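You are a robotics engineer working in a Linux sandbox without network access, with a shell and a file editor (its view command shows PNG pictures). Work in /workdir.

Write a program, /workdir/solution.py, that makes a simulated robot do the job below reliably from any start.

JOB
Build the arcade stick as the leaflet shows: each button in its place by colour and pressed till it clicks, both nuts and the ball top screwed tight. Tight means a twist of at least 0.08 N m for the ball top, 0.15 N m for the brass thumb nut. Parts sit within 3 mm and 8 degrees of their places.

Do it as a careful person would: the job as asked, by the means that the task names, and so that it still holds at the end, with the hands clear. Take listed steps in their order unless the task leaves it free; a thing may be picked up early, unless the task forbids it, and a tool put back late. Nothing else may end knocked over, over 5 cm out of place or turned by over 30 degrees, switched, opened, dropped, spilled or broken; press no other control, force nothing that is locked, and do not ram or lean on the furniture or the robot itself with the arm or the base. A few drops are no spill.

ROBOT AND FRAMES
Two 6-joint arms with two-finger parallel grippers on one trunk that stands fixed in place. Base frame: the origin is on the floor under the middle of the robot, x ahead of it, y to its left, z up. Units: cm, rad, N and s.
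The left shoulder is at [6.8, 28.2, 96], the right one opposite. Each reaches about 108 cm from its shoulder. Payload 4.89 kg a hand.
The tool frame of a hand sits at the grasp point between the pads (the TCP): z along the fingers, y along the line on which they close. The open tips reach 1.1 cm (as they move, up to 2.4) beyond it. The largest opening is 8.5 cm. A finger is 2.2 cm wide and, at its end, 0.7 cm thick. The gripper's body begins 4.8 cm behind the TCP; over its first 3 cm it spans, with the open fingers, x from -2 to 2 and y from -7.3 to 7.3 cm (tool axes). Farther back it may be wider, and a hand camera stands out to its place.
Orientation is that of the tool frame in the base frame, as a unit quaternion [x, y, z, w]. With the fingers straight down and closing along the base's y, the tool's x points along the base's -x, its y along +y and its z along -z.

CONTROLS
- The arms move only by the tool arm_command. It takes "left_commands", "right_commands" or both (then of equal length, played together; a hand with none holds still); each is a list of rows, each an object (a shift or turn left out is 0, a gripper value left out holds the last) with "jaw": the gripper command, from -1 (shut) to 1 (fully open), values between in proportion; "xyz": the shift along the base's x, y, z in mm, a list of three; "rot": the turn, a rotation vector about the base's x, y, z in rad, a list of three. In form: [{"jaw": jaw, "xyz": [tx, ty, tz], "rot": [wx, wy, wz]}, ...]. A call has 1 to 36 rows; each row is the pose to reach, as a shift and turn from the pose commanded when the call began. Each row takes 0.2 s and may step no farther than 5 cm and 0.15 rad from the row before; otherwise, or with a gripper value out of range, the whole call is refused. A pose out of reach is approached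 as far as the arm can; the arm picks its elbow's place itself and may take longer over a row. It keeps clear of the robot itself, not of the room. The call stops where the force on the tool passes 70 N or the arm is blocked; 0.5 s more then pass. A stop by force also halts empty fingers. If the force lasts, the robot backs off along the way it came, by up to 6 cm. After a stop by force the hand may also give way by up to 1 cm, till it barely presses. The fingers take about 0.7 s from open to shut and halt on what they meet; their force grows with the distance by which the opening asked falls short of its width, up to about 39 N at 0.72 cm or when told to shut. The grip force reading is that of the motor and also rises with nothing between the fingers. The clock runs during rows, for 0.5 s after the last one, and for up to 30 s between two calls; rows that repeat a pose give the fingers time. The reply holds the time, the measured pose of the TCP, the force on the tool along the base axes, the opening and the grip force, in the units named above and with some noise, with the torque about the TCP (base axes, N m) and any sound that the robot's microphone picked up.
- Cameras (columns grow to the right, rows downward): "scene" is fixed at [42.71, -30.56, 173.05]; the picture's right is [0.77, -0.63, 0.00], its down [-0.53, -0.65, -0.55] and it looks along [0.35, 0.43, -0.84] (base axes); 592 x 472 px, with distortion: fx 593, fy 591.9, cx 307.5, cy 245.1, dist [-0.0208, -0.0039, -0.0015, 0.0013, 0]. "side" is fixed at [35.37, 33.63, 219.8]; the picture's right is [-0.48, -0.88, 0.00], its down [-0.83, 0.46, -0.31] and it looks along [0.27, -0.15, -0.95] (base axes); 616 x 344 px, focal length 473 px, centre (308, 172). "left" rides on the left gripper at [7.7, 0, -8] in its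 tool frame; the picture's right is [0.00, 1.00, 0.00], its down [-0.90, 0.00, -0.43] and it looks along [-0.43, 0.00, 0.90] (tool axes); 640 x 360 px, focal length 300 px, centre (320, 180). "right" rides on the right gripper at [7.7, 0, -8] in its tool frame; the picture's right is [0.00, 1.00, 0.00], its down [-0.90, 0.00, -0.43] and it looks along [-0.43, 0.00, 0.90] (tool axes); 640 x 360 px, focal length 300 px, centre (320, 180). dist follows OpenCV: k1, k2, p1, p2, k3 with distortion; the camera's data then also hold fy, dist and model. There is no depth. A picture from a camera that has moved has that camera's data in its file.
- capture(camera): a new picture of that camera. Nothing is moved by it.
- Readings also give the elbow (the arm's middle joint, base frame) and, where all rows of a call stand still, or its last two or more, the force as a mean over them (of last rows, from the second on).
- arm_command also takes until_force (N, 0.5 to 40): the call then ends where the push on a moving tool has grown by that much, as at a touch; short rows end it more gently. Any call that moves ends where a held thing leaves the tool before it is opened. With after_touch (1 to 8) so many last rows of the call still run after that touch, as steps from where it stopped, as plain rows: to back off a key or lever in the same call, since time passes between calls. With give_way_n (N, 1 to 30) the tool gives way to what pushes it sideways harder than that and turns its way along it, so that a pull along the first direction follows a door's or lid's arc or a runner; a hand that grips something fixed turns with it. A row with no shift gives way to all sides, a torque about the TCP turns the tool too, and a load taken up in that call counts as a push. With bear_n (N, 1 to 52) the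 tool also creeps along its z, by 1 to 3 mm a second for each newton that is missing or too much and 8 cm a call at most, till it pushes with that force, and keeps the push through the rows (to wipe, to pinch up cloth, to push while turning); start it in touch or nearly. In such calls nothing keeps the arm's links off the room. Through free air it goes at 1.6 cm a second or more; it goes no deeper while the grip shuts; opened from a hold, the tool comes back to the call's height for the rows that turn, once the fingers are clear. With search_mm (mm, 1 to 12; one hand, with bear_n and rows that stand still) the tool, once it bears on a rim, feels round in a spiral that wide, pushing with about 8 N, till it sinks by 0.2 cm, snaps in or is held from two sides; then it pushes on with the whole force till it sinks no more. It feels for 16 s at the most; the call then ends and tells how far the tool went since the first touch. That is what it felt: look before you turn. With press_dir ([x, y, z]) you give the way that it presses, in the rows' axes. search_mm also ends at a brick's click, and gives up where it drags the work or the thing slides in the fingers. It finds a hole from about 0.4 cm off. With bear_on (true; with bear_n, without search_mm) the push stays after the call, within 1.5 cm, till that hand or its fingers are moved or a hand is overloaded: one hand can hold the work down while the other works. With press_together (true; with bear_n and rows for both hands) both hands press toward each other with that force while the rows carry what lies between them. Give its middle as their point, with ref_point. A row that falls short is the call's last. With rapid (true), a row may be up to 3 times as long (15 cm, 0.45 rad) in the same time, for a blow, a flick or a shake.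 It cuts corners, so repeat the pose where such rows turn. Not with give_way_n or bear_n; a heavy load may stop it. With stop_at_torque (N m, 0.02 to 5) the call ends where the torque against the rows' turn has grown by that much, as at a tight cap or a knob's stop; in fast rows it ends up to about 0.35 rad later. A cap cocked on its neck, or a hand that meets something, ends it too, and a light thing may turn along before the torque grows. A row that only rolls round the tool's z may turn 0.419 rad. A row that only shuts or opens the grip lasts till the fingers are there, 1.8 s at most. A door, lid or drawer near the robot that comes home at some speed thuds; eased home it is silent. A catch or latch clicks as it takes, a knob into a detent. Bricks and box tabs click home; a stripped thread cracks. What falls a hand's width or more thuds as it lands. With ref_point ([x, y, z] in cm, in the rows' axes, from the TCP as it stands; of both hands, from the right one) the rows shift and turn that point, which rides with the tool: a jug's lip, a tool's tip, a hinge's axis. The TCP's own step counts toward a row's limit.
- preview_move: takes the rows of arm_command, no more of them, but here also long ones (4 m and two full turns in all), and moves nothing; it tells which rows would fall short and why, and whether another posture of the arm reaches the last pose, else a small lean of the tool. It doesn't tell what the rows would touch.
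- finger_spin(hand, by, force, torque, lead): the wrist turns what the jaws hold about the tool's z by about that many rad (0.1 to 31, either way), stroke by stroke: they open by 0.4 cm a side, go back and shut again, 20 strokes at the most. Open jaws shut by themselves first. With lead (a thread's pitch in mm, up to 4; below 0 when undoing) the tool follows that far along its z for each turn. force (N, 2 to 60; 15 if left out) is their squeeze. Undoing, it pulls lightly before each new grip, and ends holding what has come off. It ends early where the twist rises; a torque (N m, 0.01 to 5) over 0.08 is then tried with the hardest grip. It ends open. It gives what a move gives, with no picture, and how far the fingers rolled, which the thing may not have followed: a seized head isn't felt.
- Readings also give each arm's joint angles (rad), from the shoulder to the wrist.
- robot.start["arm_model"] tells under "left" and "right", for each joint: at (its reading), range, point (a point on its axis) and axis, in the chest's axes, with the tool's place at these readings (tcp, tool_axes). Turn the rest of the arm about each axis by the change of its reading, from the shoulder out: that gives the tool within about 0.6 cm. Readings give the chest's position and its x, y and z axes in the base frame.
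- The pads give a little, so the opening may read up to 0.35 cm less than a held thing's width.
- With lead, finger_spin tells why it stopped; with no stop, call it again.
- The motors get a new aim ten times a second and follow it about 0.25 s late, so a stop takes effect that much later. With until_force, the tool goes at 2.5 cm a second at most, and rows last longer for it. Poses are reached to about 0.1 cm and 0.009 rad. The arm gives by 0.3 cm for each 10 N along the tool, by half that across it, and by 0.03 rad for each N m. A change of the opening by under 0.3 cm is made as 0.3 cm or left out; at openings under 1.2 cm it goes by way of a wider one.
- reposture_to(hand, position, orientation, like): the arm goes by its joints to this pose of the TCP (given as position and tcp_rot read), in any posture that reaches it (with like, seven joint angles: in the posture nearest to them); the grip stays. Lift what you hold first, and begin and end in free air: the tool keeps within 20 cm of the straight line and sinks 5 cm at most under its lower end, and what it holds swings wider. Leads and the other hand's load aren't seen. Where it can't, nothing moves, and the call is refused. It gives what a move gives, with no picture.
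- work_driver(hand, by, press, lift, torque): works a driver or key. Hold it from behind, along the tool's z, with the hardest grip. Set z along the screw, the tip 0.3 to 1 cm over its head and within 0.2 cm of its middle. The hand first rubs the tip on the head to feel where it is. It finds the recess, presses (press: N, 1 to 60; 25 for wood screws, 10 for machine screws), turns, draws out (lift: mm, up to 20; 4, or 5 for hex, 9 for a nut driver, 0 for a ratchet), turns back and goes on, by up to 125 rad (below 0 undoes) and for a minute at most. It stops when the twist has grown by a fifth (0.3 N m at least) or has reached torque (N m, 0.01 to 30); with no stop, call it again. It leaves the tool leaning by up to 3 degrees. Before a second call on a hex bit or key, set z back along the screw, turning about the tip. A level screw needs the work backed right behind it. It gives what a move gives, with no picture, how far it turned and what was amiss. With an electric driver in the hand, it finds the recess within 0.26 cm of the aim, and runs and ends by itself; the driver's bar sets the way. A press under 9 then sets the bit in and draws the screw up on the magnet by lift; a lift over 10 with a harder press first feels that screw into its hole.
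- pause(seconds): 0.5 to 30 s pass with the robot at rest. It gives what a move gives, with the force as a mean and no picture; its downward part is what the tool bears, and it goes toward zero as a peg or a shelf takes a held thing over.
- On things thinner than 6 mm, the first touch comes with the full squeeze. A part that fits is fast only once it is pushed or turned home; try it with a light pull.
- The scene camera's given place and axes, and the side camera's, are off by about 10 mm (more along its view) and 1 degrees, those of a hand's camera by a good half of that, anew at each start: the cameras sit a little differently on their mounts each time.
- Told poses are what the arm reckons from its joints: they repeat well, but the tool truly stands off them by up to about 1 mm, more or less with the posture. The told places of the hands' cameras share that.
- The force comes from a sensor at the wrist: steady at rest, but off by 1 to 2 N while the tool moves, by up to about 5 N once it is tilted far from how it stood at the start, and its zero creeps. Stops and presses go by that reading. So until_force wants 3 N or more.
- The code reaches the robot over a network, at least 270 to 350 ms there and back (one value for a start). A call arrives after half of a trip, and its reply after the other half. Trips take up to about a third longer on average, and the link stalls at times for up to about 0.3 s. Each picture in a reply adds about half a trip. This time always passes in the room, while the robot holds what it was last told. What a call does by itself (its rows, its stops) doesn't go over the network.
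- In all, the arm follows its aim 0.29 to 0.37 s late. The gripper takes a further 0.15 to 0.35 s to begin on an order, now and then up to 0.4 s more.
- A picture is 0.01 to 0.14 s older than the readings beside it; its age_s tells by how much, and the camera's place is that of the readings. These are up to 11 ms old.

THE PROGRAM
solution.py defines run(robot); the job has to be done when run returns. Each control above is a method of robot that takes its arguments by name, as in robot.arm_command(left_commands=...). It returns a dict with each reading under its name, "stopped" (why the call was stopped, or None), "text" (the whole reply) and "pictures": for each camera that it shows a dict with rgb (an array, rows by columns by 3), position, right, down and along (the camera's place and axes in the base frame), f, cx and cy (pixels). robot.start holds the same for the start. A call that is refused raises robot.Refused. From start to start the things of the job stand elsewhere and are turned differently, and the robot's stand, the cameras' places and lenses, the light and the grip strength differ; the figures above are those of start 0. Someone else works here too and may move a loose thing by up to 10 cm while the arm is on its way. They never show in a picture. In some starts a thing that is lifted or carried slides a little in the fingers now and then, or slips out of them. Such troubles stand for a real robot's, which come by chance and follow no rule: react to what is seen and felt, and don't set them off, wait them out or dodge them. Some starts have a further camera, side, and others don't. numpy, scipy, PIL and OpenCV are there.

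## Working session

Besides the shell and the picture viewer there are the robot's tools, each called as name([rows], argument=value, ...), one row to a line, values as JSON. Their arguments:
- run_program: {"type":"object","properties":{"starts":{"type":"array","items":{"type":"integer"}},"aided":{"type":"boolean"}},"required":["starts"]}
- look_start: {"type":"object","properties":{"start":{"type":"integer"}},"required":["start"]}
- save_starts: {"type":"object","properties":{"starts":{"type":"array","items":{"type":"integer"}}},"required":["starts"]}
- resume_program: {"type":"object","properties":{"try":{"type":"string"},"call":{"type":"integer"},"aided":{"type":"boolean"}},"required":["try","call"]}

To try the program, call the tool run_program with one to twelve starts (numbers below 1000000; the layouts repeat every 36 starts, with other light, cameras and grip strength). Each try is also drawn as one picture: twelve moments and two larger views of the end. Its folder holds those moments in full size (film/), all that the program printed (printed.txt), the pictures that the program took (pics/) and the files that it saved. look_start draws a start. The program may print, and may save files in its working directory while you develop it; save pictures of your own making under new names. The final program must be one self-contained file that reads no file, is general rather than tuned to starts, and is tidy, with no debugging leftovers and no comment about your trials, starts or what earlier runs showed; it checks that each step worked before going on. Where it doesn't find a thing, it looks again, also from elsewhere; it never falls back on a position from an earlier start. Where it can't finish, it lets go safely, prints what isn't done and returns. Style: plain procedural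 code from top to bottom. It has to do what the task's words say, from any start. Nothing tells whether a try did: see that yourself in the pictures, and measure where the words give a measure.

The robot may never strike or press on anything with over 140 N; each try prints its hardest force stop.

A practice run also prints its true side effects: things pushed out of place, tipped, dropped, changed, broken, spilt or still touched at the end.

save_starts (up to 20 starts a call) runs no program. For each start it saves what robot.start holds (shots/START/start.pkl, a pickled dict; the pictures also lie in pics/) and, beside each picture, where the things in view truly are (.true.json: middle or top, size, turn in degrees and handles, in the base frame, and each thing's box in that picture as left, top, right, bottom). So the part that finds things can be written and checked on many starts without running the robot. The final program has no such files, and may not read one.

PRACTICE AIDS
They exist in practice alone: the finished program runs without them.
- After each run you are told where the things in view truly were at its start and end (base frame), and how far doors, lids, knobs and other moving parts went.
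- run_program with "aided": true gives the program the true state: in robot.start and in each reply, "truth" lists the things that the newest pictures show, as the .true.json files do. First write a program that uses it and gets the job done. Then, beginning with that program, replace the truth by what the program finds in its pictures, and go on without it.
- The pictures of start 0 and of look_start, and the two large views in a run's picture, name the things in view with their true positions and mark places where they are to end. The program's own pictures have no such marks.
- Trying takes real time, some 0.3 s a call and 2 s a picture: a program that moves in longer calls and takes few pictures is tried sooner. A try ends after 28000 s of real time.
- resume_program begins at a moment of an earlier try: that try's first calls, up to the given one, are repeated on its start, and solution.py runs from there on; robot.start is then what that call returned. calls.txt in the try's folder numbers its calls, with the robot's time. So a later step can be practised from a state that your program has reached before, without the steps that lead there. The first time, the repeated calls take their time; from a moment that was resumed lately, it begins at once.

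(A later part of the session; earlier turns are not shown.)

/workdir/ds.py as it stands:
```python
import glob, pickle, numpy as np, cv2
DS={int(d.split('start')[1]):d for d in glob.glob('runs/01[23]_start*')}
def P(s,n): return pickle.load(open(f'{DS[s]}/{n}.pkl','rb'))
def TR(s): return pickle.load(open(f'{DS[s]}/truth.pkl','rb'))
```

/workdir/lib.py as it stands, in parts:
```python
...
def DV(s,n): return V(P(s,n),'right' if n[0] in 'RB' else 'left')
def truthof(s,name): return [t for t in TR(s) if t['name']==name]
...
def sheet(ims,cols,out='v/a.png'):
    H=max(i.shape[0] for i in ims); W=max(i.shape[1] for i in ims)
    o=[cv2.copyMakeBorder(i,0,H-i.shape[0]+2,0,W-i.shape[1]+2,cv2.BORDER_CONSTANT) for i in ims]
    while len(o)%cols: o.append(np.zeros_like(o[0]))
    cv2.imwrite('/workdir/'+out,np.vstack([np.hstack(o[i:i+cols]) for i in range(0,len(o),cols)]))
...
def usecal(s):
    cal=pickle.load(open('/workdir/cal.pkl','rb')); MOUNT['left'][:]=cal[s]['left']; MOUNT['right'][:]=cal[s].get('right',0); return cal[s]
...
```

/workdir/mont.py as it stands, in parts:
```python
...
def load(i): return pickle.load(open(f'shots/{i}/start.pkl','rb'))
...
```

```bash
cd /workdir && cat src/c_parts.py
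```

```text
# ---------------------------------------------------------------- finding the small parts by colour and contour

MAT, TABLE = 75.6, 75.0                                  # heights of the cutting mat and of the bench under it
MAT_COLOUR = np.array([0.166, 0.286, 0.189], np.float32)
WORLD = {}                                               # the large things by kind, as last seen
SPOTS = []                                               # the loose small parts, as last seen
KINDS = {'teal': ['button'], 'purple': ['button'], 'orange': ['button'], 'yellow': ['button', 'nut'],
         'white': ['small button'], 'red': ['ball'], 'black': ['sleeve'], 'grey': ['washer']}
BLOB = {'teal': (1.5, 1.5), 'purple': (1.5, 1.5), 'orange': (1.5, 1.5), 'yellow': (1.3, 1.5), 'white': (1.2, 2.2),
        'red': (1.7, 1.7), 'black': (0.7, 2.0), 'grey': (1.8, 1.4)}   # radius, and height over what it stands on


def ramp(value, low, high):
    return np.clip((value - low) / (high - low), 0, 1)


def tints(view):
    """How much each pixel looks like each colour, with the green mat as the reference for light and cast."""
    if 'tints' not in view:
        light = cv2.GaussianBlur(view['light'], (0, 0), 0.8)
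        few = light[::4, ::4].reshape(-1, 3) + 0.004
        hue = np.log(few[:, [0, 2]] / few[:, [1]])
        green = (np.abs(hue - [-0.6, -0.45]) < [0.4, 0.45]).all(1) & (few[:, 1] > 0.08)
        if green.mean() > 0.02:
            green &= np.linalg.norm(hue - np.median(hue[green], axis=0), axis=1) < 0.2
            light = light * (MAT_COLOUR / np.median(few[green], axis=0))
        r, g, b = np.moveaxis(np.log(light + 0.01), -1, 0)
        red, blue, level = r - g, b - g, light.mean(2)
        reddish = ramp(red + 0.3 * blue, 0.75, 1.1)
        yellowish = ramp(-red - 0.3 * blue, -0.08, 0.04)
        view['tints'] = {
            'mat': ramp(np.hypot(red + 0.52, blue + 0.39), 0.28, 0.16),
            'teal': ramp(red, -0.7, -0.95) * ramp(blue, -0.55, -0.35),
            'purple': ramp(blue, 0.15, 0.45),
            'red': reddish,
            'yellow': ramp(blue, -0.6, -0.9) * yellowish,
            'orange': ramp(red - blue, 1.15, 1.5) * ramp(blue, -0.62, -0.78) * (1 - yellowish) * (1 - reddish),
            'white': ramp(np.hypot(red + 0.03, blue + 0.12), 0.42, 0.25) * ramp(level, 0.2, 0.35),
            'black': ramp(level / cv2.GaussianBlur(level, (0, 0), 14), 0.65, 0.4) * ramp(level, 0.12, 0.07)
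            * ramp(red, 0.45, 0.25) * ramp(red, -0.6, -0.45) * ramp(blue, -0.7, -0.5) * ramp(blue, 0.3, 0.15),
            'grey': ramp(np.hypot(red - 0.05, blue + 0.04), 0.3, 0.15) * ramp(level, 0.25, 0.17) * ramp(level, 0.03, 0.05)}
    return view['tints']


def large_things():
    return [thing for kind, thing in WORLD.items() if kind != 'mat']


def within(thing, points, half_x, half_y):
    local = (points - thing['p']) @ thing['R']
    return (np.abs(local[..., 0]) < half_x) & (np.abs(local[..., 1]) < half_y)


def on_mat(points, margin=0.0):
    return within(WORLD['mat'], points, *(WORLD['mat']['half'] - margin))


def ground(points):
    """The height of what a loose part would rest on at each point."""
    height = np.where(on_mat(points), MAT, TABLE)
    for kind, half_x, half_y, rise in (('strip', 13.4, 2.1, 0), ('case', 14, 9, 0), ('case', 12.2, 7.2, -4.45),
                                       ('panel', 14, 9, 0)):
        if kind in WORLD:
            height = np.where(within(WORLD[kind], points, half_x, half_y), WORLD[kind]['p'][2] + rise, height)
    return height


def mosaic(views, colour, grid):
    """The colour at each point of the grid, averaged over the views that see it, and their number."""
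    total, cover = np.zeros(grid.shape[:2], np.float32), np.zeros(grid.shape[:2], np.float32)
    for view in views:
        pixels = project(view, grid)
        seen = sample(unblocked(view), pixels) > 0.99
        for thing in large_things():
            hull = dict(thing, shape={'solid': thing['shape'].get('hull', thing['shape']['solid'])})
            seen[seen] = ~hides(hull, grid[seen], camera(view)[0])
        total += seen * sample(tints(view)[colour], pixels)
        cover += seen
    return total / np.maximum(cover, 1), cover


def blobs(views, colour, centre, half_x, half_y):
    """Patches of the colour that are about the size of a part, the clearest first."""
    radius, rise = BLOB[colour]
    cell = 0.25
    grid = level_grid(centre, half_x + 3, half_y + 3, cell)
    grid[..., 2] = ground(grid) + rise
    share, cover = mosaic(views, colour, grid)
    offsets = level_grid(np.zeros(3), 4, 4, cell)
    away, sector = np.linalg.norm(offsets, axis=2), (np.arctan2(offsets[..., 1], offsets[..., 0]) // (np.pi / 3)) % 6
    discs = [away < radius] + [(away > radius + 1.1) & (away < radius + 2.2) & (sector == i) for i in range(6)]
    inner, *outer = (cv2.filter2D(share, -1, disc / disc.sum()) for disc in discs)
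    score = cv2.GaussianBlur(inner - np.sort(outer, axis=0)[-3:].mean(0), (0, 0), 1.5)
    score[(cover == 0) | (np.abs(grid - centre)[..., :2] > [half_x, half_y]).any(2) | ~on_mat(grid, -10)] = 0
    found = []
    while score.max() > 0.08:
        at = np.unravel_index(score.argmax(), score.shape)
        found.append(dict(colour=colour, p=grid[at], score=score[at]))
        score[np.linalg.norm((grid - grid[at])[..., :2], axis=2) < 2.3] = 0
    return found


def resting_axes(kind):
    """The ways in which a part's axis may point when it lies at rest."""
    tilts = {'button': [(0, 1), (18, 6), (84, 18), (180, 1)], 'nut': [(0, 1), (54, 10), (90, 14), (180, 1)],
             'sleeve': [(0, 1), (90, 26)], 'washer': [(0, 1)], 'ball': [(0, 1)]}[kind.split()[-1]]
    return [np.sin(np.radians(t)) * heading(2 * np.pi * i / n) + np.cos(np.radians(t)) * UP
            for t, n in tilts for i in range(n)]


def depth_below(part):
    """How far the part reaches down from its origin."""
    up = part['R'][2]
    return max(-centre @ up + (half[0] if k == BALL else half[0] * np.hypot(*up[:2]) + half[2] * abs(up[2]) if k == ROD
                               else half @ np.abs(up)) for k, centre, half in part['shape']['solid'])


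def hover(part):
    """How far the part floats over, or sinks into, what is under it."""
    around = part['p'] + np.array([0 * UP] + [heading(a) for a in np.arange(6) * np.pi / 3])
    return np.abs(part['p'][2] - depth_below(part) - ground(around)).min()


def patch(view, middle, half):
    steps = np.arange(-half, half + 1.0)
    return np.stack(np.meshgrid(steps, steps), axis=-1) + middle


def silhouette(part, view, pixels):
    eye, axes = camera(view)
    rays = np.concatenate([(pixels - view['centre']) / view['f'], np.ones(pixels.shape[:-1] + (1,))], axis=-1)
    return hides(part, (eye + 90 * rays @ axes.T).reshape(-1, 3), eye, 0).reshape(pixels.shape[:-1])


def best_place(part, views, places):
    """Of the places, the one where the part's contour and colour best match the views, and how well."""
    score = np.zeros(len(places))
    for view in views:
        eye = camera(view)[0]
        middle = project(view, part['p'])
        half = int(1.25 * view['f'] * (part['shape']['size'] + 0.2) / np.linalg.norm(part['p'] - eye))
        if 'slopes' not in view:
            flat = cv2.GaussianBlur(tone(view['light']), (0, 0), 1.2)
            doubled = ((np.gradient(flat, axis=1) + 1j * np.gradient(flat, axis=0)) ** 2).sum(2)
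            doubled = unblocked(view) * doubled / (np.abs(doubled) + 0.004)
            view['slopes'] = np.dstack([doubled.real, doubled.imag]).astype(np.float32)
        local, out, weight = contour(part, eye)
        points = to_world(part, local)
        seen = ~hides(part, points, eye)
        pixels = project(view, points[seen])
        dx, dy = (project(view, points[seen] + 0.01 * out[seen] @ part['R'].T) - pixels).T
        waves = np.exp(2j * np.arctan2(dy, dx)) * weight[seen] / weight[seen].sum()
        lines = np.zeros((2 * half + 1, 2 * half + 1), complex)
        np.add.at(lines, tuple(np.clip((pixels - middle).round().astype(int) + half, 0, 2 * half).T[::-1]), waves)
        inside = silhouette(part, view, patch(view, middle, half)[::2, ::2]).astype(np.float32)
        inside = cv2.resize(inside, lines.shape)
        rim = cv2.dilate(inside, np.ones((9, 9))) - inside
        shifts = project(view, places) - middle
        wide = half + int(np.abs(shifts).max()) + 1
        window = patch(view, middle, wide)
        slopes, colour = sample(view['slopes'], window), sample(tints(view)[part['colour']] * unblocked(view), window)
        match = (cv2.filter2D(slopes[..., 0], -1, lines.real) + cv2.filter2D(slopes[..., 1], -1, lines.imag)
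                 + 0.6 * cv2.filter2D(colour, -1, inside / inside.sum() - rim / rim.sum()))
        score += sample(match, shifts + wide)
    return places[score.argmax()], score.max() / len(views)


def colour_match(part, views):
    """The share of the part's silhouette that has its colour, less the share of its surroundings."""
    shares = []
    for view in views:
        window = patch(view, project(view, part['p']), 60)[::2, ::2]
        inside = silhouette(part, view, window).astype(np.float32)
        seen = sample(unblocked(view), window)
        rim = (cv2.dilate(inside, np.ones((5, 5))) - inside) * seen
        colour = sample(tints(view)[part['colour']], window)
        shares.append((colour * inside * seen).sum() / ((inside * seen).sum() + 5) - (colour * rim).sum() / (rim.sum() + 5))
    return np.mean(shares)


def ball_axis(ball, views):
    """The ball top's axis, from the dark hole in its collar; upright where no view shows that hole."""
    axes = np.array([np.sin(t) * heading(a) + np.cos(t) * UP for t in np.radians(np.arange(40, 181, 4))
                     for a in np.arange(0, 2 * np.pi, 0.07 / max(np.sin(t), 0.03))])
    across = unit(np.cross(axes, [0.6, 0.8, 0.001]))
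    circle = np.stack([across * np.cos(a) + np.cross(axes, across) * np.sin(a) for a in np.arange(8) * np.pi / 4], 1)
    total, cover = np.zeros(len(axes)), np.full(len(axes), 0.4)
    for view in views:
        hole = ball['p'] - 1.76 * axes
        red = np.log(view['light'][..., 0] + 0.02)
        dark, collar = (sample(red, project(view, hole[:, None] + r * circle)) for r in (0.16, 0.58))
        facing = ramp((unit(camera(view)[0] - hole) * -axes).sum(1), 0.3, 0.6) * sample(unblocked(view), project(view, hole))
        total += facing * (collar.min(1) - dark.mean(1))
        cover += facing
    contrast = total / cover
    return (axes[contrast.argmax()] if contrast.max() > 0.25 else UP), contrast.max()


def identify(spot, views, reach=1.2):
    """What the coloured spot is and how it lies, or None if nothing fits it."""
    others = large_things()
    level = level_grid(spot['p'], reach, reach, 0.1).reshape(-1, 3)
    guesses = []
    for kind in KINDS[spot['colour']]:
        for axis in resting_axes(kind):
            part = make(kind, spot['p'], swing(UP, axis), colour=spot['colour'])
            floors = np.unique(ground(level))
            if kind == 'washer':
                floors = np.r_[floors, floors + 1.2]
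            heights = floors + depth_below(part)
            places = np.vstack([level + (height - spot['p'][2]) * UP for height in heights])
            part['p'], part['merit'] = best_place(part, views, places)
            guesses.append(part)
    guesses.sort(key=lambda part: -part['merit'])
    fits = []
    for guess in guesses[:5] + [part for part in guesses[5:] if tilt(part) < 1]:
        lean = 1e-4 if guess['kind'] == 'ball' else 0.02 if tilt(guess) % 180 < 1 else 0.12
        part = fit(guess, views, [0.3, 0.3, 0.1, lean, lean, lean], (4, 3, 2, 2), others)
        raised = part['kind'] == 'washer'
        part['merit'] = part['support'] + 0.6 * colour_match(part, views) - 0.4 * max(hover(part) - 0.15 - 1.3 * raised, 0)
        fits.append(part)
    fits.sort(key=lambda part: -part['merit'])
    part = dict(fits[0], fits=fits)
    if part['kind'] == 'ball':
        axis, part['hole'] = ball_axis(part, views)
        part['R'] = swing(UP, axis)
    return part
```

```bash
cd /workdir && cat lib.py && cat t1.py && cat t2.py && cat base.py
```

```text
import glob, pickle, time
for _f in sorted(glob.glob('/workdir/src/*.py')): exec(compile(open(_f).read(),_f,'exec'))
from ds import DS,P,TR
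np.set_printoptions(precision=3,suppress=True,linewidth=200)
def V(p,hand):
    r=p['reading']; return dict(develop(p,hand,np.array(r[hand+'_position']),Rotation.from_quat(r[hand+'_tcp_rot']).as_matrix(),r[hand+'_gripper_width']),rgb=p['rgb'])
def DV(s,n): return V(P(s,n),'right' if n[0] in 'RB' else 'left')
def truthof(s,name): return [t for t in TR(s) if t['name']==name]
def overlay(view,things,k=2,crop=None,others=(),span=2):
    im=(np.clip(view['light'],0,1)**(1/2.2)*255).astype(np.uint8)[:,:,::-1].copy()
    im=cv2.resize(im,None,fx=k,fy=k,interpolation=cv2.INTER_CUBIC)
    for t in things:
        m=find_edges(t,view,span,others)
        if not m: continue
        px=project(view,to_world(t,m['local']))
        for a,o,tr in zip(px,m['offset'],m['trust']):
            c=(0,255,0) if abs(o)<0.6 and tr>.5 else (0,255,255) if abs(o)<1.2 and tr>.3 else (0,0,255)
            cv2.circle(im,tuple(((a+.5)*k-.5).round().astype(int)),1 if k>3 else 0,c if k<=3 else (255,0,0) if c==(0,255,0) else c,-1)
    if crop is not None:
        c=(project(view,crop[0])*k).astype(int); w=int(crop[1]*k)
        im=cv2.copyMakeBorder(im,2*w,2*w,2*w,2*w,cv2.BORDER_CONSTANT); c=np.clip(c,-w,[im.shape[1]-3*w,im.shape[0]-3*w])+2*w
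        im=im[c[1]-w:c[1]+w,c[0]-w:c[0]+w]
    return im[::-1,::-1].copy()
def sheet(ims,cols,out='v/a.png'):
    H=max(i.shape[0] for i in ims); W=max(i.shape[1] for i in ims)
    o=[cv2.copyMakeBorder(i,0,H-i.shape[0]+2,0,W-i.shape[1]+2,cv2.BORDER_CONSTANT) for i in ims]
    while len(o)%cols: o.append(np.zeros_like(o[0]))
    cv2.imwrite('/workdir/'+out,np.vstack([np.hstack(o[i:i+cols]) for i in range(0,len(o),cols)]))
def lab(im,s): cv2.putText(im,str(s),(3,14),0,0.45,(0,0,0),3); cv2.putText(im,str(s),(3,14),0,0.45,(255,255,255),1); return im
def yawof(t): return np.degrees(bearing(t['R'][:,0]))
def edgecheck(items,groups,span=3):
    """items: [(thing,[views])]; groups: name->edge rows. prints displacement along the two face normals"""
    for name,rows in groups.items():
        sides={}
        for r in rows: sides.setdefault(tuple(r[3:9].round(2)) if not name.startswith('r') else 0,[]).append(r)
        for key,rr in sides.items():
            rr=np.array(rr); A=[];b=[];W=[]
            for t,views in items:
                sh=dict(t['shape'],edges=rr); tt=dict(t,shape=sh)
                for v in views:
                    m=find_edges(tt,v,span)
                    if not m: continue
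                    d=np.linalg.norm(m['local'][:,None]-rr[None,:,:3],axis=2); ok=d.min(1)<1e-6; j=d.argmin(1)
                    Pw=to_world(t,m['local']); p0=project(v,Pw)
                    a=np.stack([((project(v,Pw+0.01*rr[j,k:k+3]@t['R'].T)-p0)*m['normal']).sum(1)*100 for k in(3,6)],1)
                    A.append(a[ok]);b.append(m['offset'][ok]);W.append(m['trust'][ok])
            if not A or sum(map(len,A))<5: continue
            A,b,W=np.vstack(A),np.concatenate(b),np.concatenate(W); x=np.zeros(2)
            for tol in(3,2,1,.7,.5):
                w=W/(1+((b-A@x)/tol)**2)**2; H=A.T@(A*w[:,None])+np.eye(2)*300; x=np.linalg.solve(H,A.T@(b*w))
            print(name,key if key==0 else np.array(key[3:]),'n',len(b),'along face a,b',x,'sd',np.sqrt(np.diag(np.linalg.inv(H))),'mad',np.median(abs(b-A@x)).round(2),'trust',W.mean().round(2))
def section(v,t,w=2.4,k=150,step=.5):
    """picture rectified onto the plane through the thing's axis that faces the camera"""
    a=t['R'][:,2]; d=camera(v)[0]-t['p']; e=unit(np.cross(a,d))
    g=(np.arange(int(2*w*k))+.5)/k-w; X,Y=np.meshgrid(g,-g)
    im=cv2.remap(v['rgb'][:,:,::-1],project(v,t['p']+X[...,None]*e+Y[...,None]*a).astype(np.float32),None,cv2.INTER_CUBIC).copy(); ov=im.copy()
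    for x in np.arange(-4,4.1,step):
        c=int((x+w)*k); cv2.line(ov,(c,0),(c,9999),(0,0,255)); cv2.line(ov,(0,c),(9999,c),(0,0,255))
    return cv2.addWeighted(im,.7,ov,.3,0)
def usecal(s):
    cal=pickle.load(open('/workdir/cal.pkl','rb')); MOUNT['left'][:]=cal[s]['left']; MOUNT['right'][:]=cal[s].get('right',0); return cal[s]
def useworld(s):
    cal=usecal(s); WORLD.clear()
    for k in('case','panel','lever','strip'): WORLD[k]=make(k,*cal[k])
    WORLD['mat']=dict(p=WORLD['strip']['p']*[1,1,0]+[10,1.5,0],R=np.eye(3),half=np.array([18.5,45.5]))
from lib import *
out={}
for s in sorted(DS):
    MOUNT['left'][:]=0; t0=time.time()
    sv=[DV(s,n) for n in('L0','L1')]
    pan=scan('panel',sv,np.array([75,15,78.2]),30,55,np.radians(np.arange(0,360,4)),0.4)[0]
    tp=truthof(s,'button panel')[0]['centre']
    print(s,'scan',pan['p']-tp,round(yawof(pan)),round(pan['score'],2),round(time.time()-t0,1))
    vs=[DV(s,f'P{k}') for k in range(5)]
    ms=[]
    for v in vs:
        g=scan('panel',[v],pan['p'],3,3,bearing(pan['R'][:,0])+np.radians(np.arange(-6,7,1.5)))[0]
        g=fit(g,[v],[1,1,1,.03,.03,.05]); ms.append(find_edges(g,v,2))
    f=dict(g,p=pan['p'],R=spin(bearing(g['R'][:,0]))); pr=dict(f)
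    for tol in(30,8,2): solve(f,pr,ms,[3,3,1,1e-4,1e-4,.1],tol,3,True)
    for sz in (1,.001):
        f['p'][2]=78.2 if sz<1 else f['p'][2]
        f=fit(f,vs,[1,1,sz,1e-4,1e-4,.1],(3,2,1.5),with_mount=True)
        print('    ',MOUNT['left']*[1,1,1,57.3,57.3,57.3],f['p']-tp,round(yawof(f),2),round(f['support'],2),round(time.time()-t0,1))
    out[s]=dict(left=MOUNT['left'].copy(),panel=(f['p'],f['R']))
    if s==9: sheet([overlay(v,[f],1.5) for v in vs[:4]],2)
pickle.dump(out,open('cal.pkl','wb'))
from lib import *
cal=pickle.load(open('cal.pkl','rb')); C=[];Lv=[];St=[];Pn=[]
def best(kind,sv,vs,z,n,flips):
    cs=scan(kind,sv,np.array([75,15,z]),30,55,np.radians(np.arange(0,360//flips,3)),0.35,n)
    fs=[fit(dict(c,R=c['R']@spin(a)),vs,[1,1,.001,1e-4,1e-4,.1]) for c in cs for a in((0,np.pi) if kind=='case' else(0,))]
    fs=[f for f in fs if kind!='strip' or f['p'][0]<tc['centre'][0]-11]; fs.sort(key=lambda t:-t['support']); return fs[0],np.array([f['support'] for f in fs[:4]])
for s in sorted(DS):
    MOUNT['left'][:]=cal[s]['left']; MOUNT[s]=cal[s]['left']
    D=lambda *ns:[dict(DV(s,n),hand=s) for n in ns]
    sv=D('L0','L1','C0')
    tc=truthof(s,'arcade stick case')[0]; tl=truthof(s,'lever unit')[0]
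    vs=D('C0','L1','S0','S1','S2','P0','P1','P3','L0','F0')
    c,sc=best('case',sv,vs[:3],80.8,5,2); c=fit(c,vs,[1,1,.3,1e-4,1e-4,.1],(3,2,2)); C.append((c,vs))
    l,sl=best('lever',sv,D('U0','L0','P1'),78.8,3,4); vs=D('U0','L0','P1','L1','P0','P2','P3'); l=fit(l,vs,[1,1,.3,1e-4,1e-4,.1]); Lv.append((l,vs))
    vs=D('S0','S1','S2','L1'); st,ss=best('strip',sv+vs[:2],vs,76.6,8,2); St.append((st,vs))
    print(s,c['p']-tc['centre'],round(yawof(c),2),sc,'|',l['p']-tl['centre'],sl[:2],'|',st['p']-tc['centre'],round(yawof(st),1),ss[:3])
    cal[s].update(case=(c['p'],c['R']),lever=(l['p'],l['R']),strip=(st['p'],st['R']))
    Pn.append((make('panel',*cal[s]['panel']),D('P0','P1','P2','P3','P4')))
pickle.dump(cal,open('cal.pkl','wb'))
import numpy as np, cv2, pickle
from scipy.spatial.transform import Rotation as Rot
S={}
DOWN=Rot.from_quat([0,1,0,0])
def pose(h):
    r=S['r']; return np.array(r[h+'_position'],float), Rot.from_quat(r[h+'_tcp_rot'])
def down(yaw=0.0,pitch=0.0,az=0.0):
    a=np.radians(az)
    return Rot.from_rotvec(np.radians(pitch)*np.array([np.sin(a),-np.cos(a),0]))*Rot.from_euler('z',yaw,degrees=True)*DOWN
def extra(r):
    return [l for l in r['text'].split('\n') if not l.startswith(('left_','right_','chest','time','left joints','right joints'))]
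def show(h,r,tag=''):
    S['r']=r
    print(tag,r['time'],r[h+'_position'],np.round((pose(h)[1]*DOWN.inv()).as_rotvec(),3),'F',r[h+'_ft_force'],'T',r[h+'_ft_torque'],'w',r[h+'_gripper_width'],r[h+'_grasp_force'],extra(r))
def go(h,p,R=None,jaw=None,step=4.0,tag=None,hold=0,**kw):
    robot=S['robot']
    p0,R0=S['cmd'][h]
    if R is None: R=R0
    p=np.array(p,float); d=p-p0; w=(R*R0.inv()).as_rotvec()
    n=max(1,int(np.ceil(max(np.linalg.norm(d)/step,np.linalg.norm(w)/0.13))))
    rows=[{'xyz':list(d*10*min(i+1,n)/n),'rot':list(w*min(i+1,n)/n)} for i in range(n+hold)]
    if jaw is not None:
        for r in rows: r['jaw']=jaw
    r=robot.arm_command(**{h+'_commands':rows},**kw)
    S['r']=r; S['cmd'][h]=(p,R)
    q,Q=pose(h)
    if r['stopped'] or np.linalg.norm(q-p)>1.5 or 'bear_n' in kw: S['cmd'][h]=q,Q
    if tag or extra(r): show(h,r,tag or '')
    return r
def rel(h,d,**kw): return go(h,S['cmd'][h][0]+d,**kw)
def grip(h,w,tag=None):
    r=S['robot'].arm_command(**{h+'_commands':[{'jaw':max(-1,w/4.25-1)}]}); S['r']=r
    if tag: show(h,r,tag)
def init(robot):
    S['robot']=robot; S['r']=robot.start; S['cmd']={h:pose(h) for h in('left','right')}
def snap(h,name):
    r=S['robot'].capture(camera=h); pic=r['pictures'][h]
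    pic['reading']={k:v for k,v in S['r'].items() if k not in('pictures','text')}
    pickle.dump(pic,open(name+'.pkl','wb')); cv2.imwrite(name+'.png',pic['rgb'][:,:,::-1]); return pic
CAM=np.array([7.7,0,-8.0]); LOOK=np.array([-0.4316,0,0.902])
def view(h,target,dist,R,name):
    p=np.array(target,float)-R.apply(CAM+LOOK*dist)
    go(h,p,R); return snap(h,name)
```

```bash
cd /workdir; cat solution.py; cat ds.py; ls runs; ls runs/014* | head -30
```

```text
import numpy as np, cv2, pickle
from scipy.spatial.transform import Rotation as Rot
S={}
DOWN=Rot.from_quat([0,1,0,0])
def pose(h):
    r=S['r']; return np.array(r[h+'_position'],float), Rot.from_quat(r[h+'_tcp_rot'])
def down(yaw=0.0,pitch=0.0,az=0.0):
    a=np.radians(az)
    return Rot.from_rotvec(np.radians(pitch)*np.array([np.sin(a),-np.cos(a),0]))*Rot.from_euler('z',yaw,degrees=True)*DOWN
def extra(r):
    return [l for l in r['text'].split('\n') if not l.startswith(('left_','right_','chest','time','left joints','right joints'))]
def show(h,r,tag=''):
    S['r']=r
    print(tag,r['time'],r[h+'_position'],np.round((pose(h)[1]*DOWN.inv()).as_rotvec(),3),'F',r[h+'_ft_force'],'T',r[h+'_ft_torque'],'w',r[h+'_gripper_width'],r[h+'_grasp_force'],extra(r))
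def go(h,p,R=None,jaw=None,step=4.0,tag=None,hold=0,**kw):
    robot=S['robot']
    p0,R0=S['cmd'][h]
    if R is None: R=R0
    p=np.array(p,float); d=p-p0; w=(R*R0.inv()).as_rotvec()
    n=max(1,int(np.ceil(max(np.linalg.norm(d)/step,np.linalg.norm(w)/0.13))))
    rows=[{'xyz':list(d*10*min(i+1,n)/n),'rot':list(w*min(i+1,n)/n)} for i in range(n+hold)]
    if jaw is not None:
        for r in rows: r['jaw']=jaw
    r=robot.arm_command(**{h+'_commands':rows},**kw)
    S['r']=r; S['cmd'][h]=(p,R)
    q,Q=pose(h)
    if r['stopped'] or np.linalg.norm(q-p)>1.5 or 'bear_n' in kw: S['cmd'][h]=q,Q
    if tag or extra(r): show(h,r,tag or '')
    return r
def rel(h,d,**kw): return go(h,S['cmd'][h][0]+d,**kw)
def grip(h,w,tag=None):
    r=S['robot'].arm_command(**{h+'_commands':[{'jaw':max(-1,w/4.25-1)}]}); S['r']=r
    if tag: show(h,r,tag)
def init(robot):
    S['robot']=robot; S['r']=robot.start; S['cmd']={h:pose(h) for h in('left','right')}
def snap(h,name):
    r=S['robot'].capture(camera=h); pic=r['pictures'][h]
    pic['reading']={k:v for k,v in S['r'].items() if k not in('pictures','text')}
    pickle.dump(pic,open(name+'.pkl','wb')); cv2.imwrite(name+'.png',pic['rgb'][:,:,::-1]); return pic
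CAM=np.array([7.7,0,-8.0]); LOOK=np.array([-0.4316,0,0.902])
def view(h,target,dist,R,name):
    p=np.array(target,float)-R.apply(CAM+LOOK*dist)
    go(h,p,R); return snap(h,name)
def run(robot):
    init(robot)
    go('left',[62,12,100],down(0,0))
    go('right',[62,-25,112],down(90,0))
    go('right',[62,-17,104],down(90,55,90))
    print(S['r']['right_joint angles'])
    snap('right','g0')
    grip('left',2.4); snap('right','g1')
    go('left',[62,12,100],down(90,0)); snap('right','g2')
    grip('left',8.5); snap('right','g3'); 
    grip('left',0); snap('right','g4'); snap('left','f0')
    grip('left',2.4); snap('left','f1')
    grip('left',5.0); snap('left','f2')
    grip('left',8.5); snap('left','f3')
    go('left',[62,12,100],down(-90,0)); snap('right','g5')
    for k,p in enumerate([[100,-10,80],[96,-42,80],[100,-42,80]]):
        pass
import glob, pickle, numpy as np, cv2
DS={int(d.split('start')[1]):d for d in glob.glob('runs/01[23]_start*')}
def P(s,n): return pickle.load(open(f'{DS[s]}/{n}.pkl','rb'))
def TR(s): return pickle.load(open(f'{DS[s]}/truth.pkl','rb'))
003_start22
004_start0
005_start0
006_start0
007_start0
008_start0
009_start0
010_start0
011_start0
012_start1
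012_start25
012_start3
013_start10
013_start18
013_start22
013_start32
013_start33
013_start34
013_start4
013_start5
013_start9
014_start0
calls.txt
f0.pkl
f0.png
f1.pkl
f1.png
f2.pkl
f2.png
f3.pkl
f3.png
film
film.png
g0.pkl
g0.png
g1.pkl
g1.png
g2.pkl
g2.png
g3.pkl
g3.png
g4.pkl
g4.png
g5.pkl
g5.png
pics
printed.txt
solution.py
```

View /workdir/start0/pics/000_scene.png

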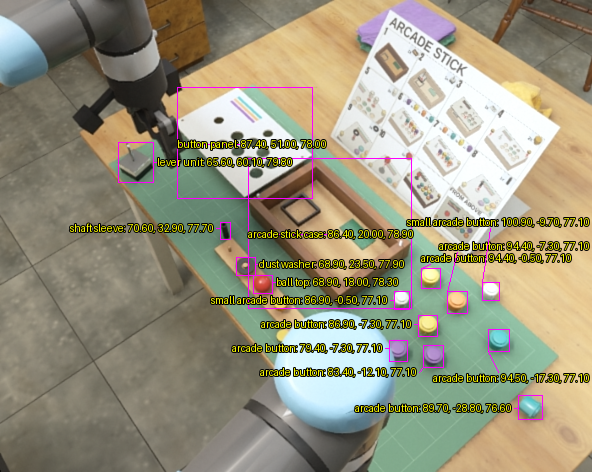

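View /workdir/start0/pics/000_left.png

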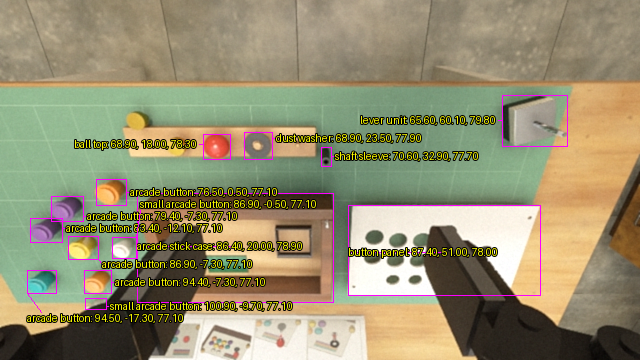

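```bash
cd /workdir && cat > t7.py <<'E'
from lib import *
import json
ch=[]
for i in range(36):
    s=pickle.load(open(f'shots/{i}/start.pkl','rb')); ch.append(np.r_[s['chest position'],s['left_position'],s['right_position']])
ch=np.array(ch); print(ch.min(0),ch.max(0)); print(s.keys())
print([ (t['name']) for t in TR(1)])
print(truthof(1,'lever unit'))
ims=[]
for s in (1,4,9,33):
    usecal(s); ims.append(DV(s,'S1')['rgb'][::-1,::-1,::-1].copy())
sheet(ims,2)
E
python3 t7.py
```

```text
[ -0.02  -0.02  95.97  48.83  15.19 101.11  49.25 -40.39 101.35] [  0.02   0.03  96.02  68.6   48.04 110.97  68.25  -9.46 111.82]
dict_keys(['stopped', 'text', 'time', 'left_position', 'left_tcp_rot', 'left_ft_force', 'left_ft_torque', 'left_gripper_width', 'left_grasp_force', 'left_joint angles', 'left_elbow', 'right_position', 'right_tcp_rot', 'right_ft_force', 'right_ft_torque', 'right_gripper_width', 'right_grasp_force', 'right_joint angles', 'right_elbow', 'chest position', 'chest axes', 'pictures', 'arm_model'])
['arcade stick case', 'lever unit', 'button panel', 'shaft sleeve', 'dust washer', 'arcade button', 'arcade button', 'arcade button', 'arcade button', 'arcade button', 'arcade button', 'arcade button', 'arcade button', 'small arcade button', 'small arcade button', 'ball top']
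[{'name': 'lever unit', 'centre': [53.8, 60.2, 79.8], 'size': [5.0, 5.0, 8.5], 'yaw': -6.0, 'tilt': 0, 'foot_top_z': [75.6, 84.1]}]
```

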